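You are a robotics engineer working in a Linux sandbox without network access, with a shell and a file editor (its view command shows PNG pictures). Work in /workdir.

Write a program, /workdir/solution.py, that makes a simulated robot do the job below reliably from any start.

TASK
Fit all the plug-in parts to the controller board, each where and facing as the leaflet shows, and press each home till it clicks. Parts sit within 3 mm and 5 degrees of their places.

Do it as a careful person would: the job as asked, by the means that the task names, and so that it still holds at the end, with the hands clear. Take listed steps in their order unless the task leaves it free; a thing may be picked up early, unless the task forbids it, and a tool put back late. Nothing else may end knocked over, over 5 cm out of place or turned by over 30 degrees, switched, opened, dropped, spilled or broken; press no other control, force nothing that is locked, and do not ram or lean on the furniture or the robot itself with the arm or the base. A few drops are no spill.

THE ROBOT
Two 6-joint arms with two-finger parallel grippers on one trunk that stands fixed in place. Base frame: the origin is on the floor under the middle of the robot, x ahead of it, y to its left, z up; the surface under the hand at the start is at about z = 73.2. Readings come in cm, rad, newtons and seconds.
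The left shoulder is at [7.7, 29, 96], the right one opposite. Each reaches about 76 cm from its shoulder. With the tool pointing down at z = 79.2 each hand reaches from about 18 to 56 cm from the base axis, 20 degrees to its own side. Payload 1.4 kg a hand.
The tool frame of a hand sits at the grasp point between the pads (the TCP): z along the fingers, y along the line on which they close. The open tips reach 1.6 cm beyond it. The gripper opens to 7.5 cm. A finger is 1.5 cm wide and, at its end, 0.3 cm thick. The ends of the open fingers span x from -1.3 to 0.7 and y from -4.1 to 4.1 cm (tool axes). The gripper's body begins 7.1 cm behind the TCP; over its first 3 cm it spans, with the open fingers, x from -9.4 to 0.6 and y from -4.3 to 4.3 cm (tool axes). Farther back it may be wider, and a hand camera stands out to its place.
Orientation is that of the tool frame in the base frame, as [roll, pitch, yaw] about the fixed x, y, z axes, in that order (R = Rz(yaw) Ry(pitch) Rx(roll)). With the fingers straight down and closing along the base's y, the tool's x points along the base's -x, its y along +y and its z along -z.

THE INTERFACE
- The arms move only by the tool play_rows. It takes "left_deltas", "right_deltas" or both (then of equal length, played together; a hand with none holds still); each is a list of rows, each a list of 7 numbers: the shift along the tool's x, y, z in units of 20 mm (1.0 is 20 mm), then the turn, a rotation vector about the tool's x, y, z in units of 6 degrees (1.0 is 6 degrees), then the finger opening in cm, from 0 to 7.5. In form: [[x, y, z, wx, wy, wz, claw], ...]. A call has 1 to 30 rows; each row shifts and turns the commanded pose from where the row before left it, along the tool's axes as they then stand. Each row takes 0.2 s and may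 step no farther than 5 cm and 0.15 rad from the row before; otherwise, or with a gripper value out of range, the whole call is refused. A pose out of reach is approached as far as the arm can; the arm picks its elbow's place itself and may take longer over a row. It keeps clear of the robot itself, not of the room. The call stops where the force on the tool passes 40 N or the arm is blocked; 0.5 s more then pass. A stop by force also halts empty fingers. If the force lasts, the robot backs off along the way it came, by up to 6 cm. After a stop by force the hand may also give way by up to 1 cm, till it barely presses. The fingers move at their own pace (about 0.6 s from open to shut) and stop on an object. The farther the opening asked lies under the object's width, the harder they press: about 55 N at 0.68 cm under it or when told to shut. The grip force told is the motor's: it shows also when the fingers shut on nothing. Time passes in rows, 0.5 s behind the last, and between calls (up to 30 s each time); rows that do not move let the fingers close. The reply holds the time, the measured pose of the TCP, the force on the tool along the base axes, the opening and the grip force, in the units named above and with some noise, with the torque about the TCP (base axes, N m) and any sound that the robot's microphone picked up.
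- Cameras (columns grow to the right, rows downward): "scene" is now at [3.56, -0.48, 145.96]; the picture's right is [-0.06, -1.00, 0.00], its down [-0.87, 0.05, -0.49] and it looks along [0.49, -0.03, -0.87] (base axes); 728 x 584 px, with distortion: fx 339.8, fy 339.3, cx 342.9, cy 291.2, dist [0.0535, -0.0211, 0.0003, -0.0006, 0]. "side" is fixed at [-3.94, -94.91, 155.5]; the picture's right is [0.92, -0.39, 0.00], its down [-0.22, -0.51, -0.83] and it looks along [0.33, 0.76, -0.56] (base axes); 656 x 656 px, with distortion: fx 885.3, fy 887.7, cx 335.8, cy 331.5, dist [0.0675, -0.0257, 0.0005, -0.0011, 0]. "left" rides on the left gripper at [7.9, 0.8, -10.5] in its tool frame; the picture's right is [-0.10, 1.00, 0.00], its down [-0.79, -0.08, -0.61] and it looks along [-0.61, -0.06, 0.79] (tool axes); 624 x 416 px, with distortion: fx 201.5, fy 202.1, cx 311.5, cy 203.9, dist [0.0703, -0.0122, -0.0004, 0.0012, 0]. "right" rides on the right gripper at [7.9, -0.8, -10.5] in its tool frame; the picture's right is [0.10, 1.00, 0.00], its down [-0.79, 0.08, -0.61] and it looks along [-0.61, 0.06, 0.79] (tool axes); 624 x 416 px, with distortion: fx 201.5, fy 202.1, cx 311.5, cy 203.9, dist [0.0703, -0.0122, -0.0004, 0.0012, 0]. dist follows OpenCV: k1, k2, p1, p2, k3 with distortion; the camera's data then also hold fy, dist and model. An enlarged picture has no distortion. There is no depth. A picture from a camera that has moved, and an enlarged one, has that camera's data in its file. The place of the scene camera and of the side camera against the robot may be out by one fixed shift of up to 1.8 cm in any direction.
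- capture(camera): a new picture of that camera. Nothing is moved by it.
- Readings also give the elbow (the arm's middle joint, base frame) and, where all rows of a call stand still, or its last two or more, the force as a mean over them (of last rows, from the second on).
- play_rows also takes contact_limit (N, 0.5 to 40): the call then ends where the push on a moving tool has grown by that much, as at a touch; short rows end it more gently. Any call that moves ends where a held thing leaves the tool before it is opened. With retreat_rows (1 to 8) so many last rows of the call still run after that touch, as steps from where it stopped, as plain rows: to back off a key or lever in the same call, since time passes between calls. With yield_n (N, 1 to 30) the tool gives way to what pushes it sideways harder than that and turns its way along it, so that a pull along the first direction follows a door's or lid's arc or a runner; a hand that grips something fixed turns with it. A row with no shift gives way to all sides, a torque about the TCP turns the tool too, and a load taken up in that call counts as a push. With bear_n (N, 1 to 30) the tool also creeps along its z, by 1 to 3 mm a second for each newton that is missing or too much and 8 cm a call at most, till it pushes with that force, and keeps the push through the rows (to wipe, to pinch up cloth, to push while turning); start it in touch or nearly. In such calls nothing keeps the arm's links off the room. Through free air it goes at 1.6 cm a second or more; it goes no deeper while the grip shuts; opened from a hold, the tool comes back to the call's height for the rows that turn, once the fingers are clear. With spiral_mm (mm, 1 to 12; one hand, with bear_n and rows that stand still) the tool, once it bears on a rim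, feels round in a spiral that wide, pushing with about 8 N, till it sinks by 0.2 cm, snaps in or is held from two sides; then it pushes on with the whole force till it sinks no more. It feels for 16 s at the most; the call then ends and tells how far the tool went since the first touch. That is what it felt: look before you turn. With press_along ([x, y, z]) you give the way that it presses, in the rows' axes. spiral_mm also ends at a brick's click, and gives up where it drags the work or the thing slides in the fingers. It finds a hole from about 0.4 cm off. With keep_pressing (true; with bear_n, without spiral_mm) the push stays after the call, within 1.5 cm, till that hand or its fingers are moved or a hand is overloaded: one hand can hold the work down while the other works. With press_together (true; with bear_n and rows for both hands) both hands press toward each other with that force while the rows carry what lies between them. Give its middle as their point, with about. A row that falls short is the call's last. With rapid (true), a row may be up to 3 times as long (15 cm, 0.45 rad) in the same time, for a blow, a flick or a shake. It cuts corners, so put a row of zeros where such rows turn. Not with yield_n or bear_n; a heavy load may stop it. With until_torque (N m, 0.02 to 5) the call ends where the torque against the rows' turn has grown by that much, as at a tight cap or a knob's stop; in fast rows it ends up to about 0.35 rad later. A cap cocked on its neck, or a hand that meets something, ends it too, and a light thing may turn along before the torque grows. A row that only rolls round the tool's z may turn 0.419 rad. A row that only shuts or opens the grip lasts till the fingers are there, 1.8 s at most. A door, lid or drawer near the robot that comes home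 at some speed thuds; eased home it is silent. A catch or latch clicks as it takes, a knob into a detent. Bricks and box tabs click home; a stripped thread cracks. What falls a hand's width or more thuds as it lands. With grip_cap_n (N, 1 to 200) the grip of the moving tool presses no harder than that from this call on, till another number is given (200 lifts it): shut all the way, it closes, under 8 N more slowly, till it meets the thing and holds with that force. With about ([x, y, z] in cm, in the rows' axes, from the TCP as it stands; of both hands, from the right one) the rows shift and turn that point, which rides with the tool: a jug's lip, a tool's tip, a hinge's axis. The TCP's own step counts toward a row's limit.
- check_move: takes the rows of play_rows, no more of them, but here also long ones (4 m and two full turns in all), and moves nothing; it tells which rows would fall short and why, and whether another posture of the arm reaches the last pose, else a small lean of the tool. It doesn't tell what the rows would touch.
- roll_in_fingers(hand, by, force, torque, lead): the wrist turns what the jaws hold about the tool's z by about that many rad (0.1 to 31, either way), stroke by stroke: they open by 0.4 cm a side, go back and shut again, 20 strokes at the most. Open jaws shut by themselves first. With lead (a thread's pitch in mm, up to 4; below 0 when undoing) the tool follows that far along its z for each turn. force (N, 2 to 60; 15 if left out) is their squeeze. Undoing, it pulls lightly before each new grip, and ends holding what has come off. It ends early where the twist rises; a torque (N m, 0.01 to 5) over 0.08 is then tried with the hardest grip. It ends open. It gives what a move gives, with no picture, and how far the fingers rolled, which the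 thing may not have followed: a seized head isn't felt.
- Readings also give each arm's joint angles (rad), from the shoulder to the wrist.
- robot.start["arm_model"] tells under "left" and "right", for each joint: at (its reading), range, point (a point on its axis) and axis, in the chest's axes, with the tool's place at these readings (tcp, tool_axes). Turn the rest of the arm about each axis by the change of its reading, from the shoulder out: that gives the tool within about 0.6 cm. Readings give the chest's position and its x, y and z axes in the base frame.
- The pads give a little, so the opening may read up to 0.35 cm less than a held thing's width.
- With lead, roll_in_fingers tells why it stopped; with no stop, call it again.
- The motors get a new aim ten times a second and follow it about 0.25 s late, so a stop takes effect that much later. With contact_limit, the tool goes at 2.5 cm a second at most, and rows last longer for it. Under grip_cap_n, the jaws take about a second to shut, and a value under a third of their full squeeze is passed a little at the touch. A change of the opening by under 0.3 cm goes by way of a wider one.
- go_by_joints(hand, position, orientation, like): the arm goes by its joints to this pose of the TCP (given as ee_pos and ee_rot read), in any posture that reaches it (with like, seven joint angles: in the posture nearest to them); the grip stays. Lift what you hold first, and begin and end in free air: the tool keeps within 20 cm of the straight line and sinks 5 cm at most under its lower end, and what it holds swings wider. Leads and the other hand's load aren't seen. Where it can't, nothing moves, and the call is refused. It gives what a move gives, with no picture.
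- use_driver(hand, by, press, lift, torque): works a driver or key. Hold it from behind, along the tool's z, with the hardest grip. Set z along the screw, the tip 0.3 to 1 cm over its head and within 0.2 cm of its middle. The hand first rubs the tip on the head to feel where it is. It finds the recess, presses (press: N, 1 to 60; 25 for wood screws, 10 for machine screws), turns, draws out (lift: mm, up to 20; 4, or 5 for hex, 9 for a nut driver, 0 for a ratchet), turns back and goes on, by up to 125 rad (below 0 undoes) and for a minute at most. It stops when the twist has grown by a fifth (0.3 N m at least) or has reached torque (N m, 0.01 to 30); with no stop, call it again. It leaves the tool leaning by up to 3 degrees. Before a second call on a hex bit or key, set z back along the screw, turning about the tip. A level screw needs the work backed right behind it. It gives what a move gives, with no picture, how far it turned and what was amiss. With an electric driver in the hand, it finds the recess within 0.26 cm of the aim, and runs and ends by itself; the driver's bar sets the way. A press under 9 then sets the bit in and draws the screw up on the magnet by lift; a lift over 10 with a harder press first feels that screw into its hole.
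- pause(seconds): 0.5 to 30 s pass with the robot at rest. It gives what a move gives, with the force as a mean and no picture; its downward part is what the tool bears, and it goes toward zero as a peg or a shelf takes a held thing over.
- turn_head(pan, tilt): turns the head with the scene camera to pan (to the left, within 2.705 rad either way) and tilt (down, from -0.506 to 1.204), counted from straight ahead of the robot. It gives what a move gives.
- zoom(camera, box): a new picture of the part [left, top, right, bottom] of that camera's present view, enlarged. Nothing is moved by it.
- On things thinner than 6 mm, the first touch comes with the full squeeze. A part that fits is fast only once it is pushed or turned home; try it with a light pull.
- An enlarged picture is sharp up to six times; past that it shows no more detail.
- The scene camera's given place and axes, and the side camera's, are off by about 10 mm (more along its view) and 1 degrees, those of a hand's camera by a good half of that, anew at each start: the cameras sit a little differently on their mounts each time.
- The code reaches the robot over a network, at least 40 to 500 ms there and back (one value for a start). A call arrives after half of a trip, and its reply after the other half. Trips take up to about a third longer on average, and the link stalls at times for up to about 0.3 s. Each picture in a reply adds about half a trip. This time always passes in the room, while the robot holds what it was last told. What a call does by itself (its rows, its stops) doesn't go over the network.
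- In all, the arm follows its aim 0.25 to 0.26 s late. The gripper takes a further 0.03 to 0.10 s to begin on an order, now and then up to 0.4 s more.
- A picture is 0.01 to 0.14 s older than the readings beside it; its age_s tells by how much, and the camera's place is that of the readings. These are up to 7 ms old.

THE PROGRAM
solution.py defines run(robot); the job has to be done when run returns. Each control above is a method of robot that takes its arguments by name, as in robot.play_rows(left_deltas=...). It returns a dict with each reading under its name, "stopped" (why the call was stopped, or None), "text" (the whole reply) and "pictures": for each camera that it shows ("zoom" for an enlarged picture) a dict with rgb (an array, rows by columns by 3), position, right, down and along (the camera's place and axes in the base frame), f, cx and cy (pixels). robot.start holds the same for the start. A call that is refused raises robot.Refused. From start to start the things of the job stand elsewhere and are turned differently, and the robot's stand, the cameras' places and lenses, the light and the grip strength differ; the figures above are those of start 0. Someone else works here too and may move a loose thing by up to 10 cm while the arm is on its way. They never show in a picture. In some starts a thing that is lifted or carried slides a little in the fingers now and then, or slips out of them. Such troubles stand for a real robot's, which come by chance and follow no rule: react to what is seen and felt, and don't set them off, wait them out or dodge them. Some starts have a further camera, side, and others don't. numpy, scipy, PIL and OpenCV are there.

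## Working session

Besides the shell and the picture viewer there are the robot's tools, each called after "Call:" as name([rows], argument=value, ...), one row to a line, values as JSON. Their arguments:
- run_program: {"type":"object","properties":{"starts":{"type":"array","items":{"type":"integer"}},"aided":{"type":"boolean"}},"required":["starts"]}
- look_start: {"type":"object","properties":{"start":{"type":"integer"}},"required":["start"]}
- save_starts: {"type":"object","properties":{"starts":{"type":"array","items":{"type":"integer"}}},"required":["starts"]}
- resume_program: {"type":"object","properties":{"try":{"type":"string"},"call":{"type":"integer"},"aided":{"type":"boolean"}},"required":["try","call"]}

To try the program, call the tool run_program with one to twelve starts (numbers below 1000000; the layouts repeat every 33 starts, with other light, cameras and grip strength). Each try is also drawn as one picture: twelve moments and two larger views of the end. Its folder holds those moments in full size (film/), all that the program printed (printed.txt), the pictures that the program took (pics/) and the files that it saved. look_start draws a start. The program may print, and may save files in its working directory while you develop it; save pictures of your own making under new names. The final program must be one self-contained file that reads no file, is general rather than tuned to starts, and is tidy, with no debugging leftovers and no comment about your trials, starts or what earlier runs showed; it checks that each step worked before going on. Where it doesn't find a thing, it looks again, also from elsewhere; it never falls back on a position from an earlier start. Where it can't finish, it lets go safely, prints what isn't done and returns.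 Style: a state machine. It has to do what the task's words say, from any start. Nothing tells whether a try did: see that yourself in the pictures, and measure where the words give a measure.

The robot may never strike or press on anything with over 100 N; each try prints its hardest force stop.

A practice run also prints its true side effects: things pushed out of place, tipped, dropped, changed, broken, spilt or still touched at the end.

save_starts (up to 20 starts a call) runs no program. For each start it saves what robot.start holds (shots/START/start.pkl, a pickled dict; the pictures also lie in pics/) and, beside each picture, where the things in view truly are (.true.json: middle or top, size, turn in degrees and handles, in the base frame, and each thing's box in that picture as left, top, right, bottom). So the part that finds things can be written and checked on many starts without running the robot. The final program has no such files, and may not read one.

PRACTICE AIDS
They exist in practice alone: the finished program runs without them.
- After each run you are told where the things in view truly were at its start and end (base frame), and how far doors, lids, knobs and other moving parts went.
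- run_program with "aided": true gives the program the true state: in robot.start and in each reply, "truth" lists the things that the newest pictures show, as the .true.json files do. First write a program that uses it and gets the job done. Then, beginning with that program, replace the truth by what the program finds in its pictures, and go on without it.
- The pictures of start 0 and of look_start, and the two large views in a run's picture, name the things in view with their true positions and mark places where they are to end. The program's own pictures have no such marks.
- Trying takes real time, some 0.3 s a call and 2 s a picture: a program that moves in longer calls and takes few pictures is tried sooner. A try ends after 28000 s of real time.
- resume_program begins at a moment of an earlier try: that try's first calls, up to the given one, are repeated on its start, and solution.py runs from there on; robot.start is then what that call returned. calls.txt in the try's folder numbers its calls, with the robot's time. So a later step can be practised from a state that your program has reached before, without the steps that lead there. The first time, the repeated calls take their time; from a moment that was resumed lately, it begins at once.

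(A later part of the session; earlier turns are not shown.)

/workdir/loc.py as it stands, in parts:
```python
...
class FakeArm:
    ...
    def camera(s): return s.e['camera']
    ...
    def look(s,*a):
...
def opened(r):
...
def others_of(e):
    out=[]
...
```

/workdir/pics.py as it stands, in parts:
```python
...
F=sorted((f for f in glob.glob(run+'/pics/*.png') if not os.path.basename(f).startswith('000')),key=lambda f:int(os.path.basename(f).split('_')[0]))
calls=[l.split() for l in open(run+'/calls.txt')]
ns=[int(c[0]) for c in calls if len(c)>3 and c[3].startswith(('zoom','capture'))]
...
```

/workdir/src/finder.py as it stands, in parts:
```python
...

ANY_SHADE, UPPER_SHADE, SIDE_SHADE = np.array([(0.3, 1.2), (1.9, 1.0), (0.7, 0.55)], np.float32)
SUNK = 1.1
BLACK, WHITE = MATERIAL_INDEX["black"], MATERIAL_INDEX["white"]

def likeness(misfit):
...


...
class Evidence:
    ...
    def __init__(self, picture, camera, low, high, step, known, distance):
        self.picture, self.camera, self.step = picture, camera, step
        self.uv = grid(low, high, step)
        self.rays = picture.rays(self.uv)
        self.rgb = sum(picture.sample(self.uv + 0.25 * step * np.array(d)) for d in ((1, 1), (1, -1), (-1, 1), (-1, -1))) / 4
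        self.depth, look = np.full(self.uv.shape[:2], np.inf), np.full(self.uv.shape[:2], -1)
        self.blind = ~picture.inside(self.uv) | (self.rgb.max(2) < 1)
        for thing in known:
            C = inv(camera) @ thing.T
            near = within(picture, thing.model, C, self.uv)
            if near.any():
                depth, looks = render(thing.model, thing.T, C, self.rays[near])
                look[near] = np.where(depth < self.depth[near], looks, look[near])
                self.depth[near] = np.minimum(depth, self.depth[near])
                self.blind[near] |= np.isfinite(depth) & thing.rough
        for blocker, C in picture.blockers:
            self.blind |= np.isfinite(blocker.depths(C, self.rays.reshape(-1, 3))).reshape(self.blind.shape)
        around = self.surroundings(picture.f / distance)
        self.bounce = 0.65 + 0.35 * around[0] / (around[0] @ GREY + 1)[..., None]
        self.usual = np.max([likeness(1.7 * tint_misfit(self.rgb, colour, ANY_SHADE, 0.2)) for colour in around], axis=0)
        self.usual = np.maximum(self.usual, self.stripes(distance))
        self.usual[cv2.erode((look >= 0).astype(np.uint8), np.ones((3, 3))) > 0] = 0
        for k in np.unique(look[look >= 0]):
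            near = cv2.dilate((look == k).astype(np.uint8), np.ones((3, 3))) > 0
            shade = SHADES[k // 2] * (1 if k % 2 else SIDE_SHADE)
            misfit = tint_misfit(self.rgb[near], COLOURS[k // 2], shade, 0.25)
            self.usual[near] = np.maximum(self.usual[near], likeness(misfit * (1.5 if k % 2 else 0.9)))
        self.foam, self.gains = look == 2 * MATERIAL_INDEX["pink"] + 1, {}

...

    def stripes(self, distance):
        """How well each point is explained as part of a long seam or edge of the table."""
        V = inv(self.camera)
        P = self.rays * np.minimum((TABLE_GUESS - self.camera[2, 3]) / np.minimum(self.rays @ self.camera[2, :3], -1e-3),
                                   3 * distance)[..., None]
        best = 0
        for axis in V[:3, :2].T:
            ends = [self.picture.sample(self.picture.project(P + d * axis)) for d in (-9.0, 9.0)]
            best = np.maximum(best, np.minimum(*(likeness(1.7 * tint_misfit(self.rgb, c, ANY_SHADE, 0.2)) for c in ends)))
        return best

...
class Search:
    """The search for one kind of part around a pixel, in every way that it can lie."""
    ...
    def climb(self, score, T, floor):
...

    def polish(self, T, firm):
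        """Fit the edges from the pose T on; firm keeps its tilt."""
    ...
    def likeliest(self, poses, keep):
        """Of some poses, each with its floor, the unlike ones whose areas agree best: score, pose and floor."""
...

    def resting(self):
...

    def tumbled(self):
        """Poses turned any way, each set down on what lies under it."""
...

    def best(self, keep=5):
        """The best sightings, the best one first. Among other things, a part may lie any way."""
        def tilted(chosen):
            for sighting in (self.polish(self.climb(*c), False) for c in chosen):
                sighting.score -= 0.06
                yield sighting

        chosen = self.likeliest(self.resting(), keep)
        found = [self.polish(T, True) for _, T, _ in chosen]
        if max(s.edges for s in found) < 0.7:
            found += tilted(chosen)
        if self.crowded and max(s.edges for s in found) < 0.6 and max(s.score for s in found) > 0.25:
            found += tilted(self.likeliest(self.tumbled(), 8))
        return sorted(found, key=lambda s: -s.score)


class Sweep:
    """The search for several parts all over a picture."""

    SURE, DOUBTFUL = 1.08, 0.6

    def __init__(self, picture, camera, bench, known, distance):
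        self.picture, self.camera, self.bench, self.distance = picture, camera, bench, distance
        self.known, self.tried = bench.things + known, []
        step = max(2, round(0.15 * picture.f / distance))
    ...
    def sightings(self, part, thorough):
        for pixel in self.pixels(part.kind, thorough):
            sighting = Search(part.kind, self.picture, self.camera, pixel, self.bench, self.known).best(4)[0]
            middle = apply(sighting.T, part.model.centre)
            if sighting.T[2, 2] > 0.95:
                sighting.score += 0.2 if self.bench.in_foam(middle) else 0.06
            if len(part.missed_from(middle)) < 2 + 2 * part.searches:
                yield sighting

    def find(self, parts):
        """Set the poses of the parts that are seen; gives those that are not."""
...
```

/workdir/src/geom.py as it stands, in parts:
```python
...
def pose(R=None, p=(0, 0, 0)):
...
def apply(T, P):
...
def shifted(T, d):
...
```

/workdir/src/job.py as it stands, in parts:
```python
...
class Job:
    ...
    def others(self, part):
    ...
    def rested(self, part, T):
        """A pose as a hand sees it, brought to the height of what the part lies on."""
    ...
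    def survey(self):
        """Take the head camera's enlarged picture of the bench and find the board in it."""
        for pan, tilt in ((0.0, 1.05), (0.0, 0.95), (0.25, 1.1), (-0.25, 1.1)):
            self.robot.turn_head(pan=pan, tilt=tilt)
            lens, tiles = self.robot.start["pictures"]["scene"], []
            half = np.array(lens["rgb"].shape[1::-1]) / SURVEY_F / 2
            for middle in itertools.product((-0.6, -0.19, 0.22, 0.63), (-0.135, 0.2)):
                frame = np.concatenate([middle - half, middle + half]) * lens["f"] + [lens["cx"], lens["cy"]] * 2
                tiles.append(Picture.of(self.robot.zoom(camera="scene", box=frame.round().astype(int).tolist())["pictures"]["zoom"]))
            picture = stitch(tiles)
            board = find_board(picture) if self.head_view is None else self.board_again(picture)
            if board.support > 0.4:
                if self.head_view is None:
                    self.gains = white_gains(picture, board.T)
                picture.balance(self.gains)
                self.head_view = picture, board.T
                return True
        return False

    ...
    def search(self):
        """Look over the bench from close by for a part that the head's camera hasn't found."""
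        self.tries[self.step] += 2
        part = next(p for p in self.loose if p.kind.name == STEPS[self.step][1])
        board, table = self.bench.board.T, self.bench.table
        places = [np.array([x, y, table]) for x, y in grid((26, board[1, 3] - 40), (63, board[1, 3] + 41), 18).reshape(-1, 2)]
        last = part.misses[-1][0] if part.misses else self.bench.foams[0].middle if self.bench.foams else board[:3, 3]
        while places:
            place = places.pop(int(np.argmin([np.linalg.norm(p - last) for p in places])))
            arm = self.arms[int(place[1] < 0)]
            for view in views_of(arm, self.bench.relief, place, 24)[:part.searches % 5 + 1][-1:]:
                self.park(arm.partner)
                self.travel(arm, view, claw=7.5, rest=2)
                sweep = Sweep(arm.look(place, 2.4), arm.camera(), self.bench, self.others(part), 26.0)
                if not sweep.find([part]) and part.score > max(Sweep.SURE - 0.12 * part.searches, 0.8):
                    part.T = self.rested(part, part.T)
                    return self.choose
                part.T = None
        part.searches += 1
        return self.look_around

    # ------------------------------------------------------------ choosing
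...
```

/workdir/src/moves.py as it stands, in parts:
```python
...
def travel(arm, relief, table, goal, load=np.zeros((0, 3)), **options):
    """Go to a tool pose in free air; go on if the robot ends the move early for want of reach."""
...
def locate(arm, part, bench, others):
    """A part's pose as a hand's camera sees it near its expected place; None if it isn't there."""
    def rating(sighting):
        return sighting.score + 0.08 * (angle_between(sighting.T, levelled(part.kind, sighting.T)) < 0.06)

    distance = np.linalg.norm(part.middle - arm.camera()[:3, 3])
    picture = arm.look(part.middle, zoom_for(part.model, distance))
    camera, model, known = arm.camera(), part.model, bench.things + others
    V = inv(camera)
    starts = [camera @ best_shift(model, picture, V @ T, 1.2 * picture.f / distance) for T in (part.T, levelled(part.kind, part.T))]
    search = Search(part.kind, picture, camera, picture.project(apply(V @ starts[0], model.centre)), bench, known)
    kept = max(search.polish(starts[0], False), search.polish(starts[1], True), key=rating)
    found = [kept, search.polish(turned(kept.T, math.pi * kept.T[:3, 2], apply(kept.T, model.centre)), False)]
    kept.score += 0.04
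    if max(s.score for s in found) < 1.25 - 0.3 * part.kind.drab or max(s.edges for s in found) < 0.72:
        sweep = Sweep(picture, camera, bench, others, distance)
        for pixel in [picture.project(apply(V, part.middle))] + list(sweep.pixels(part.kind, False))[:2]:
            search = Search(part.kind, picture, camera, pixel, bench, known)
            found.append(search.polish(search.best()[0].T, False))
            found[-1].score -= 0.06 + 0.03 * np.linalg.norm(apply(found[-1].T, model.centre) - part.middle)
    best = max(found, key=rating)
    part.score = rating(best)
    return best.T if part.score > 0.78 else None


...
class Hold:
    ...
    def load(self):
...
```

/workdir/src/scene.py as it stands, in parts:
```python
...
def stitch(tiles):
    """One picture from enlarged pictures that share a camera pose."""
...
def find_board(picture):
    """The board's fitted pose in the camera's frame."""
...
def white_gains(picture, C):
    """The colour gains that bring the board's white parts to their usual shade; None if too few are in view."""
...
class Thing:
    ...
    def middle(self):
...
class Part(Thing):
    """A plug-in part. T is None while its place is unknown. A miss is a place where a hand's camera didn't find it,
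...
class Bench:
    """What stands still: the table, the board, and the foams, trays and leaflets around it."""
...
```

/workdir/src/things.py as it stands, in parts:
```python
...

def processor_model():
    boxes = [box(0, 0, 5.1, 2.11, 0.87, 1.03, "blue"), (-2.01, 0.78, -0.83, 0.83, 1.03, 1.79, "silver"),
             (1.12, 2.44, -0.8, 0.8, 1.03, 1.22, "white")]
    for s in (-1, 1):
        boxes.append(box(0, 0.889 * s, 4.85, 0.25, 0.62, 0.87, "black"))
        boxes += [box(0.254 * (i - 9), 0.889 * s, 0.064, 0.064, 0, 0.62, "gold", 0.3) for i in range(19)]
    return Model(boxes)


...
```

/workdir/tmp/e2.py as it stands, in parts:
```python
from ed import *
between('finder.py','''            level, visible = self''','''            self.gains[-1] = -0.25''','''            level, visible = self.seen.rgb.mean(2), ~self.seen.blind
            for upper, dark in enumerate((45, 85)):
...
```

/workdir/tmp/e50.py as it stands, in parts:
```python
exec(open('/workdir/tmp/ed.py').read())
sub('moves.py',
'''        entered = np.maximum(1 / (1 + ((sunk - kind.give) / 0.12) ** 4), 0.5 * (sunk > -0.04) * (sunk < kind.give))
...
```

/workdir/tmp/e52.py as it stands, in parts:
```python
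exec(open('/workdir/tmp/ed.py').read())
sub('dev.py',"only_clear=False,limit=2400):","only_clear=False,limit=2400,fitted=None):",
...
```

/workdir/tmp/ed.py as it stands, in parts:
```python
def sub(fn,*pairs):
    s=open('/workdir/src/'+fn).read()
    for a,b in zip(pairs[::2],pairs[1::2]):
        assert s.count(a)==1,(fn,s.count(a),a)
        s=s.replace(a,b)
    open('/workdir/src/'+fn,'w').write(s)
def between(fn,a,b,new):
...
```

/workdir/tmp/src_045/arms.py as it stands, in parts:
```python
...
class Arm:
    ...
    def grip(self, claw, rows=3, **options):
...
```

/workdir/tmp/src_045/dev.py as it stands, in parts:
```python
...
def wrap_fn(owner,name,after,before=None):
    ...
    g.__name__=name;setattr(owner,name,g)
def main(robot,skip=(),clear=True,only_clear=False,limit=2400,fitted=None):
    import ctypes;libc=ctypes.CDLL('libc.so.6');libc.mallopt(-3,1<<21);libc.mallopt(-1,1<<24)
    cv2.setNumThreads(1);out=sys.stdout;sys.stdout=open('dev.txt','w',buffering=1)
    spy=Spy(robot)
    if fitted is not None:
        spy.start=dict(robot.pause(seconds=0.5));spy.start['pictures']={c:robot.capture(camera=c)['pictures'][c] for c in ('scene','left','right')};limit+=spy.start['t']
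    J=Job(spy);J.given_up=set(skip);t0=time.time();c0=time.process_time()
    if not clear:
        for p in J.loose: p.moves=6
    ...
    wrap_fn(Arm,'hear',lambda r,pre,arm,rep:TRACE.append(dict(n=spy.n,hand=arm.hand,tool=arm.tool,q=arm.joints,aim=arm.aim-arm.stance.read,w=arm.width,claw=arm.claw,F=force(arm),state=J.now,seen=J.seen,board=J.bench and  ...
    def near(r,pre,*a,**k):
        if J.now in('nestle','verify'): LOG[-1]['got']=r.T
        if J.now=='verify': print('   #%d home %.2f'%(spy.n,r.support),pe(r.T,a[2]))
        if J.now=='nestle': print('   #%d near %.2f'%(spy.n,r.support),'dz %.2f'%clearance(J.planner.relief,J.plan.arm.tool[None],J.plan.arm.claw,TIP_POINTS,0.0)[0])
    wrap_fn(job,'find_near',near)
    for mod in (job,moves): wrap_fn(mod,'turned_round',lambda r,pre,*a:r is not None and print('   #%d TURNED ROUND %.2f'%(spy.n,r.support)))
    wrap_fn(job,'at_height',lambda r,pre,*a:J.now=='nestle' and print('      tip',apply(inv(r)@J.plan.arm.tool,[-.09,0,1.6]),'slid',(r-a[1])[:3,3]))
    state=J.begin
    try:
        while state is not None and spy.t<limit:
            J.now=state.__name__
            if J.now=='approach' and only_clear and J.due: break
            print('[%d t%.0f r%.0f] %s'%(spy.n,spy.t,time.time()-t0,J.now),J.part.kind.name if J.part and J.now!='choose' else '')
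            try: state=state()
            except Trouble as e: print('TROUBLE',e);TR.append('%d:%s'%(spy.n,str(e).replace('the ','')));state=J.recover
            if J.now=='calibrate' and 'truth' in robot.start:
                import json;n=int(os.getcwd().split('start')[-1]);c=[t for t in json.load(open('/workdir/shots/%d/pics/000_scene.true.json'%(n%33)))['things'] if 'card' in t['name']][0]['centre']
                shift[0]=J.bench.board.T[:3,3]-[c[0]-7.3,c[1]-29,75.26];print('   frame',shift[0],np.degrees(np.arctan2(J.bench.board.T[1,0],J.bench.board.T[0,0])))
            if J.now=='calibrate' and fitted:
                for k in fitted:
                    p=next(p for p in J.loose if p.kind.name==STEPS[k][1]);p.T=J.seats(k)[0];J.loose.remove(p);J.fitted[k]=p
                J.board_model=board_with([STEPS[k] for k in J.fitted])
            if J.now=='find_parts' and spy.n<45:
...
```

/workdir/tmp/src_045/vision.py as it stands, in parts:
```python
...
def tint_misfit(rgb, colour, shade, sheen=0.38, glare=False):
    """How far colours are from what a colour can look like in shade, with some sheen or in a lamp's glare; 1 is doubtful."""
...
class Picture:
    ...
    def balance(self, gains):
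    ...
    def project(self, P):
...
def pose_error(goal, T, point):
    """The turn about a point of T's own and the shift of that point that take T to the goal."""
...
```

View /workdir/tmp/m.jpg

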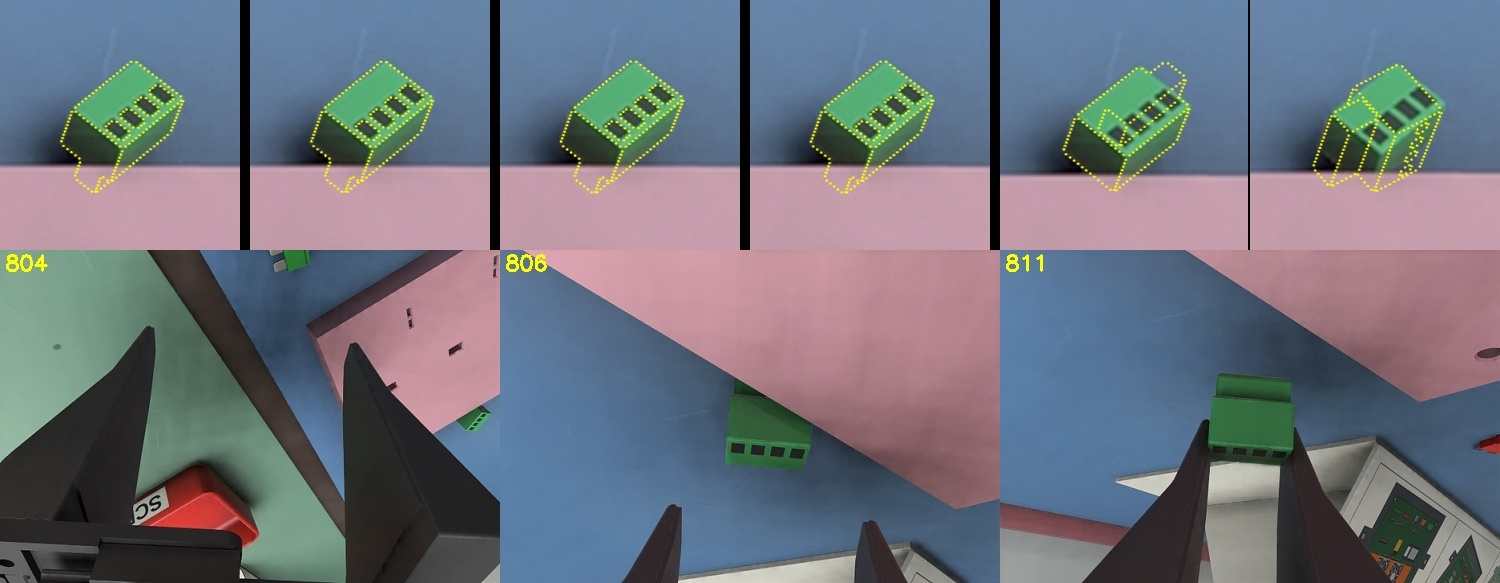

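```bash
cd /workdir && python - <<'E'
exec(open('/workdir/tmp/ed.py').read())
between('finder.py','''    def best(self, keep=5):''','''class Sweep:''','''    def best(self):
        """The best sighting. A part mostly lies on one of its sides; among other things it may lie any way."""
        def wanting(least):
            top = max(found, key=lambda s: s.score)
            return top.edges < least and top.score > 0.25

        def tilted(chosen):
            for sighting in (self.polish(self.climb(*c), False) for c in chosen):
                sighting.score -= 0.06
                yield sighting

        chosen, found = self.likeliest(self.resting(), 24), []
        for _, T, _ in chosen:
            if len(found) < 5 or wanting(0.8):
                found.append(self.polish(T, True))
        if wanting(0.7):
            found += tilted(chosen[:5])
        if wanting(0.6) and self.crowded:
            found += tilted(self.likeliest(self.tumbled(), 8))
        return max(found, key=lambda s: s.score)


''')
sub('finder.py','.best(4)[0]','.best()')
sub('moves.py','search.best()[0].T','search.best().T')
E
cat > tmp/fe.py <<'E'
"""fe.py part nparts [src]: head finder on first surveys, against the truth"""
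import sys,os
src=sys.argv[3] if len(sys.argv)>3 else '/workdir/src'
sys.path.insert(0,src)
from devlib import *
from job import *
import time
cv2.setNumThreads(1)
runs={}
for r in sorted(glob.glob('/workdir/runs/0[34]*_start*')):
    if os.path.exists(r+'/pics/011_zoom.png') or os.path.exists(r+'/pics/012_zoom.png'):
        c=open(r+'/calls.txt').read().split('\n')
        if len(c)>20 and 'turn_head' in c[2] and 'zoom' in c[10] and not r.split('/')[-1].startswith(('043','044','039','040','041')): runs.setdefault(int(r.split('start')[-1])%33,[]).append(r)
NAME={'driver':'driver','processor':'processor','relay':'relay','card':'card','plug':'plug','fuse':'fuse','bridge':'bridge'}
for lay in sorted(runs)[int(sys.argv[1])::int(sys.argv[2])]:
    r=runs[lay][-1];F=sorted((f for f in glob.glob(r+'/pics/*_zoom.png')),key=lambda f:int(os.path.basename(f).split('_')[0]))[:8]
    p=stitch([load(f) for f in F]);b=find_board(p);p.balance(white_gains(p,b.T))
    th=json.load(open('/workdir/shots/%d/pics/000_scene.true.json'%lay))['things']
    c=[t for t in th if 'card' in t['name'] and 'memory' not in t['name']]
    T=p.T@b.T;board=pose(rz(math.atan2(T[1,0],T[0,0])),(*T[:2,3],75.26));bench=Bench(p,board@inv(b.T),board)
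    parts=[Part(KINDS[n]) for _,n,_ in STEPS];t0=time.time();Sweep(p,board@inv(b.T),bench,[],85.).find(parts)
    rows=[]
    for q in parts:
        cand=[t for t in th if q.kind.name.split()[-1] in t['name'] and t['size'][0]<20]
        if q.T is None or not cand: rows.append((q,None,None));continue
        t=min(cand,key=lambda t:np.linalg.norm(np.array(t['centre'][:2])-q.middle[:2]));rows.append((q,t,np.array(t['centre'])-q.middle))
    shift=np.median([d for _,_,d in rows if d is not None],axis=0);out=[]
    for q,t,d in rows:
        if t is None: out.append('%s MISSING'%q.kind.name if q.T is None else '%s ?'%q.kind.name);continue
        tilt=np.degrees(np.arccos(np.clip(q.T[2,2],-1,1)));dy=(np.degrees(np.arctan2(q.T[1,0],q.T[0,0]))-t['yaw']+180)%360-180
        if q.kind.reversible: dy=(dy+90)%180-90
        if np.linalg.norm((d-shift)[:2])>1.3 or abs(tilt-t.get('tilt',0))>20 or (tilt<30 and abs(dy)>20) or q.score<.95:
            out.append('%s d%.1f tilt %.0f/%.0f dyaw %.0f s%.2f'%(q.kind.name,np.linalg.norm((d-shift)[:2]),tilt,t.get('tilt',0),dy,q.score))
    print(lay,r.split('/')[-1],'%.0fs'%(time.time()-t0),'; '.join(out),flush=True)
E
(python tmp/fe.py 0 1 /workdir/tmp/src_045 > tmp/o1.txt 2>&1 &  python tmp/fe.py 0 1 > tmp/o2.txt 2>&1; wait); cat tmp/o1.txt; echo; cat tmp/o2.txt
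```

```text
Still running in the background as job /tmp/bash_jobs.1000/016d14ce6bc7 (pid 16983).
```

```bash
cd /workdir; cat /tmp/bash_jobs.1000/016d14ce6bc7/rc 2>/dev/null; pgrep -af fe.py; cat tmp/o1.txt; echo; cat tmp/o2.txt; grep -n "def best" -A24 src/finder.py
```

```text
0
0 042_start99 10s 
1 045_start133 8s 
2 042_start101 13s 
3 042_start102 11s purple driver d0.0 tilt 93/93 dyaw -3 s0.93; orange plug d0.3 tilt 90/0 dyaw -14 s1.31
4 042_start103 12s 
5 045_start137 7s relay d0.8 tilt 180/0 dyaw -1 s1.33
6 045_start138 7s 
7 045_start139 13s relay d0.3 tilt 180/0 dyaw 0 s1.28; orange plug d0.2 tilt 74/0 dyaw -38 s1.17
8 042_start107 8s orange plug d0.4 tilt 85/0 dyaw 1 s1.21
9 045_start141 12s blue driver d0.0 tilt 92/93 dyaw 8 s0.94
10 045_start142 8s 
11 045_start143 17s green fuse d0.2 tilt 180/180 dyaw -1 s0.83
12 045_start144 10s green plug d4.8 tilt 0/0 dyaw -179 s1.48
13 045_start145 10s 
14 042_start113 12s 
15 045_start147 16s 
16 042_start115 10s 
17 045_start149 9s 
18 045_start150 18s processor d0.2 tilt 0/0 dyaw -0 s0.95
19 037_start85 13s 
20 042_start119 13s 
21 038_start87 21s orange plug d0.1 tilt 119/0 dyaw 89 s1.27
22 038_start88 15s 
23 038_start89 19s processor d36.4 tilt 80/165 dyaw -129 s0.74; orange plug d1.0 tilt 54/0 dyaw -178 s1.09
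24 036_start57 10s 
25 038_start91 13s 
26 038_start92 23s blue driver d0.4 tilt 180/180 dyaw -1 s0.89; processor d0.5 tilt 0/0 dyaw -1 s0.88
27 042_start93 17s 
28 038_start94 15s 
29 038_start95 13s orange plug d0.3 tilt 55/0 dyaw 96 s1.29
30 042_start96 12s 
31 042_start97 11s green plug d6.1 tilt 0/0 dyaw -48 s1.57
32 042_start98 14s 

0 042_start99 12s 
1 045_start133 9s 
2 042_start101 19s 
3 042_start102 27s purple driver d0.0 tilt 93/93 dyaw -3 s0.93
4 042_start103 18s 
5 045_start137 13s relay d0.8 tilt 180/0 dyaw -1 s1.33
6 045_start138 11s 
7 045_start139 13s relay d0.3 tilt 180/0 dyaw 0 s1.28
8 042_start107 15s orange plug d0.4 tilt 85/0 dyaw 1 s1.21
9 045_start141 26s blue driver d0.0 tilt 92/93 dyaw 8 s0.94
10 045_start142 12s 
11 045_start143 29s green fuse d0.2 tilt 180/180 dyaw -1 s0.83
12 045_start144 12s green plug d4.8 tilt 0/0 dyaw -179 s1.48
13 045_start145 13s 
14 042_start113 16s 
15 045_start147 26s 
16 042_start115 11s 
17 045_start149 12s 
18 045_start150 28s processor d0.2 tilt 0/0 dyaw -0 s0.95
19 037_start85 22s 
20 042_start119 17s 
21 038_start87 22s 
22 038_start88 46s 
23 038_start89 25s processor d36.3 tilt 80/165 dyaw -129 s0.74
24 036_start57 17s 
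25 038_start91 21s 
26 038_start92 27s blue driver d0.4 tilt 180/180 dyaw -1 s0.89; processor d1.0 tilt 29/0 dyaw -179 s0.95
27 042_start93 25s 
28 038_start94 17s 
29 038_start95 18s 
30 042_start96 18s 
31 042_start97 16s green plug d6.1 tilt 0/0 dyaw -48 s1.57
32 042_start98 16s 
219:    def best(self):
220-        """The best sighting. A part mostly lies on one of its sides; among other things it may lie any way."""
221-        def wanting(least):
222-            top = max(found, key=lambda s: s.score)
223-            return top.edges < least and top.score > 0.25
224-
225-        def tilted(chosen):
226-            for sighting in (self.polish(self.climb(*c), False) for c in chosen):
227-                sighting.score -= 0.06
228-                yield sighting
229-
230-        chosen, found = self.likeliest(self.resting(), 24), []
231-        for _, T, _ in chosen:
232-            if len(found) < 5 or wanting(0.8):
233-                found.append(self.polish(T, True))
234-        if wanting(0.7):
235-            found += tilted(chosen[:5])
236-        if wanting(0.6) and self.crowded:
237-            found += tilted(self.likeliest(self.tumbled(), 8))
238-        return max(found, key=lambda s: s.score)
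239-
240-
241-class Sweep:
242-    """The search for several parts all over a picture."""
243-
```

```bash
cd /workdir && python - <<'E'
exec(open('/workdir/tmp/ed.py').read())
sub('finder.py','''            shade = SHADES[k // 2] * (1 if k % 2 else SIDE_SHADE)
            misfit = tint_misfit(self.rgb[near], COLOURS[k // 2], shade, 0.25)
''','''            colour, shade = COLOURS[k // 2], SHADES[k // 2] * (1 if k % 2 else SIDE_SHADE)
            if k == 2 * PCB + 1:
                colour, shade = self.board_colour(look == k, picture.f / distance / step)[near], BOARD_SHADE
            misfit = tint_misfit(self.rgb[near], colour, shade, 0.25)
''','''    def stripes(self, distance):''','''    def board_colour(self, bare, cells_per_cm):
        """The colour of the bare board near each point, as the lamps' sheen changes it."""
        weight = (bare * likeness(1.5 * tint_misfit(self.rgb, COLOURS[PCB], np.array((0.6, 2.0)), 0.65)) + 1e-4)[..., None]
        sums = np.concatenate([self.rgb * weight, weight], 2).astype(np.float32)
        for _ in range(2):
            sums = cv2.blur(sums, (2 * int(2 * cells_per_cm) + 1,) * 2)
        return sums[..., :3] / sums[..., 3:]

    def stripes(self, distance):''','''ANY_SHADE, UPPER_SHADE, SIDE_SHADE = np.array([(0.3, 1.2), (1.9, 1.0), (0.7, 0.55)], np.float32)''',
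'''ANY_SHADE, UPPER_SHADE, SIDE_SHADE, BOARD_SHADE = np.array([(0.3, 1.2), (1.9, 1.0), (0.7, 0.55), (0.3, 1.1)], np.float32)''',
'''BLACK, WHITE = MATERIAL_INDEX["black"], MATERIAL_INDEX["white"]''','''BLACK, WHITE, PCB = (MATERIAL_INDEX[name] for name in ("black", "white", "pcb"))''')
sub('job.py','''                sweep = Sweep(arm.look(place, 2.4), arm.camera(), self.bench, self.others(part), 26.0)
''','''                sweep = Sweep(arm.look(place, 2.4), arm.camera(), self.bench, known, 26.0)
''','''        while places:
''','''        known = [p for p in self.others(part) if p not in self.loose or p.kind.colour != part.kind.colour]
        while places:
''','''                    part.T = self.rested(part, part.T)
                    return self.choose
''','''                    part.T = self.rested(part, part.T)
                    for other in self.others(part):
                        if other not in known and np.linalg.norm(other.middle - part.middle) < 1.5:
                            other.T = None
                    return self.choose
''')
E
cat > tmp/s7.py <<'E'
import sys;sys.path.insert(0,'/workdir')
from loc import *
cv2.setNumThreads(1)
run,L,log=opened('045_start143')
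for n in (655,675,708,639,95,806):
    e=log[n];part=Part(KINDS[e['kind']]);part.T=e['T'];arm=FakeArm(run,e)
    T=locate(arm,part,L['bench'],others_of(e));print(n,'%.2f'%part.score,None if T is None else T[2,:3],flush=True)
E
cat > tmp/s8.py <<'E'
"""fitted green plug / fuse treated as unknown, in hand pictures"""
import sys;sys.path.insert(0,'/workdir')
from loc import *
cv2.setNumThreads(1)
for r in ('143','149','137','142'):
    run,L,log=opened('045_start'+r)
    for n,e in log.items():
        if e['state']=='verify' and e['kind'].startswith('green'):
            part=Part(KINDS[e['kind']]);part.T=e['seen'];arm=FakeArm(run,e);p=arm.look();V=inv(e['camera'])
            S=Search(part.kind,p,e['camera'],p.project(apply(V,part.middle)),L['bench'],L['bench'].things+others_of(e))
            s=S.best();print(r,n,e['kind'],'%.2f/%.2f'%(s.score,s.edges),pose_error(s.T,part.T,part.model.centre),flush=True)
E
(timeout 280 python tmp/s7.py > tmp/o1.txt 2>&1 & timeout 280 python tmp/s8.py > tmp/o2.txt 2>&1; wait); cat tmp/o1.txt tmp/o2.txt
```

```text
655 0.44 None
675 0.63 None
708 0.53 None
639 0.53 None
95 0.89 [0.02 0.81 0.58]
806 1.14 [0.   0.8  0.59]
143 901 green plug 1.16/0.74 [-0.02 -0.    0.01 -0.23 -0.08 -0.4 ]
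143 1174 green fuse 0.61/0.60 [ 0.01  0.01  3.03 -0.19 -1.49 -1.61]
149 670 green plug 1.24/0.88 [ 0.01 -0.02 -0.01  0.03  0.12 -0.2 ]
149 915 green fuse 1.25/0.84 [-0.02 -0.03  0.    0.08 -0.23 -0.2 ]
137 410 green plug 1.12/0.77 [-0.01  0.01  0.01  0.   -0.03 -0.13]
137 718 green fuse 1.14/0.81 [ 0.45 -0.11 -0.03  0.26 -0.61  0.87]
142 365 green plug 1.20/0.73 [-0.   -0.   -0.02 -0.08 -0.2  -0.19]
142 770 green fuse 0.95/0.73 [ 0.01 -0.03 -3.1   0.03 -0.39 -0.47]
```

```bash
cd /workdir && python - <<'E'
exec(open('/workdir/tmp/ed.py').read())
sub('dev.py','''limit=2400,fitted=None):''','''limit=2400,fitted=None,drops=0):''','''    state=J.begin
''','''    rng=np.random.default_rng(int(os.getcwd().split('start')[-1])+1000*drops);todo=set(rng.choice([k for k in range(12) if k not in skip],drops,replace=False).tolist())
    def drop_test(J,reach):
        if reach>.5 and J.step in todo:
            todo.discard(J.step);arm=J.hold.arm;b=J.bench.board.T
            goal=apply(b,(rng.uniform(-8,8),rng.uniform(-5,5),rng.uniform(5.5,8)))
            J.travel(arm,shifted(arm.tool,goal-apply(J.hold.T,J.part.model.centre)));arm.grip(min(arm.width+1.5,7.5));arm.grip(0)
            print('   #%d DROPPED'%spy.n,J.part.kind.name,apply(inv(b),goal))
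    wrap_fn(Job,'sight',lambda *a:0,drop_test)
    state=J.begin
''')
E
grep -n "def grip" -A8 src/arms.py; python loc.py 045_start143 806 | sort -k6 -r | head -8
```

```text
243:    def grip(self, claw, rows=3, **options):
244-        self.play([self.aim] * rows, claw, **options)
245-
246-    def shut(self, force):
247-        self.grip(0.0, 4, grip_cap_n=force)
248-
249-    def holds(self, width, over=0.5):
250-        """Whether the fingers have stopped on something of about this width."""
251-        return max(width - 0.6, 0.25 * width) < self.width < width + over
   a 0.33 e 0.87 s 1.20 [ 33. -38.  -0.] [-0.71 -0.02  0.46]
   a 0.28 e 0.87 s 1.15 [ 32. -38.  -0.] [-0.71 -0.03  0.46]
   a 0.35 e 0.58 s 0.93 [107.  91. 111.] [-0.43  0.2   0.28]
   a 0.39 e 0.54 s 0.93 [ 0. -1. -1.] [-0.74 -0.06  0.44]
806 green plug 1.14 [ 0.01 -0.01 -0.01 -0.29  0.32  0.16]
   a 0.00 e 0.00 s 0.00 [-24.  24.   9.] [12.13 16.51  0.01]
```

View /workdir/tmp/m.jpg

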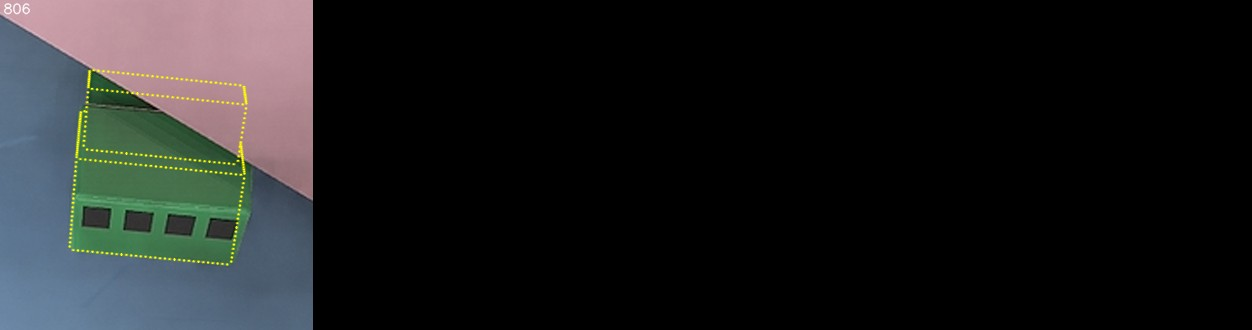

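```bash
cd /workdir && python - <<'E'
exec(open('/workdir/tmp/ed.py').read())
sub('moves.py','''            found.append(search.polish(search.best().T, False))
            found[-1].score -= 0.06 + 0.03 * np.linalg.norm(apply(found[-1].T, model.centre) - part.middle)
''','''            fresh = search.best()
            for sighting in (fresh, search.polish(fresh.T, False)):
                sighting.score -= 0.06 + 0.03 * np.linalg.norm(apply(sighting.T, model.centre) - part.middle)
                found.append(sighting)
''')
E
python loc.py 045_start143 806 | tail -1; rm -rf tmp/src_046; cp -r src tmp/src_046; ./mkdev.sh "limit=3000,drops=3"; pkill -f "sleep 60"; df -h /workdir | tail -1
```

```text
806 green plug 1.20 [ 0.58 -0.69 -0.01 -0.75 -0.06  0.48]
/dev/vda        252G  9.1G   73G  12% /
```

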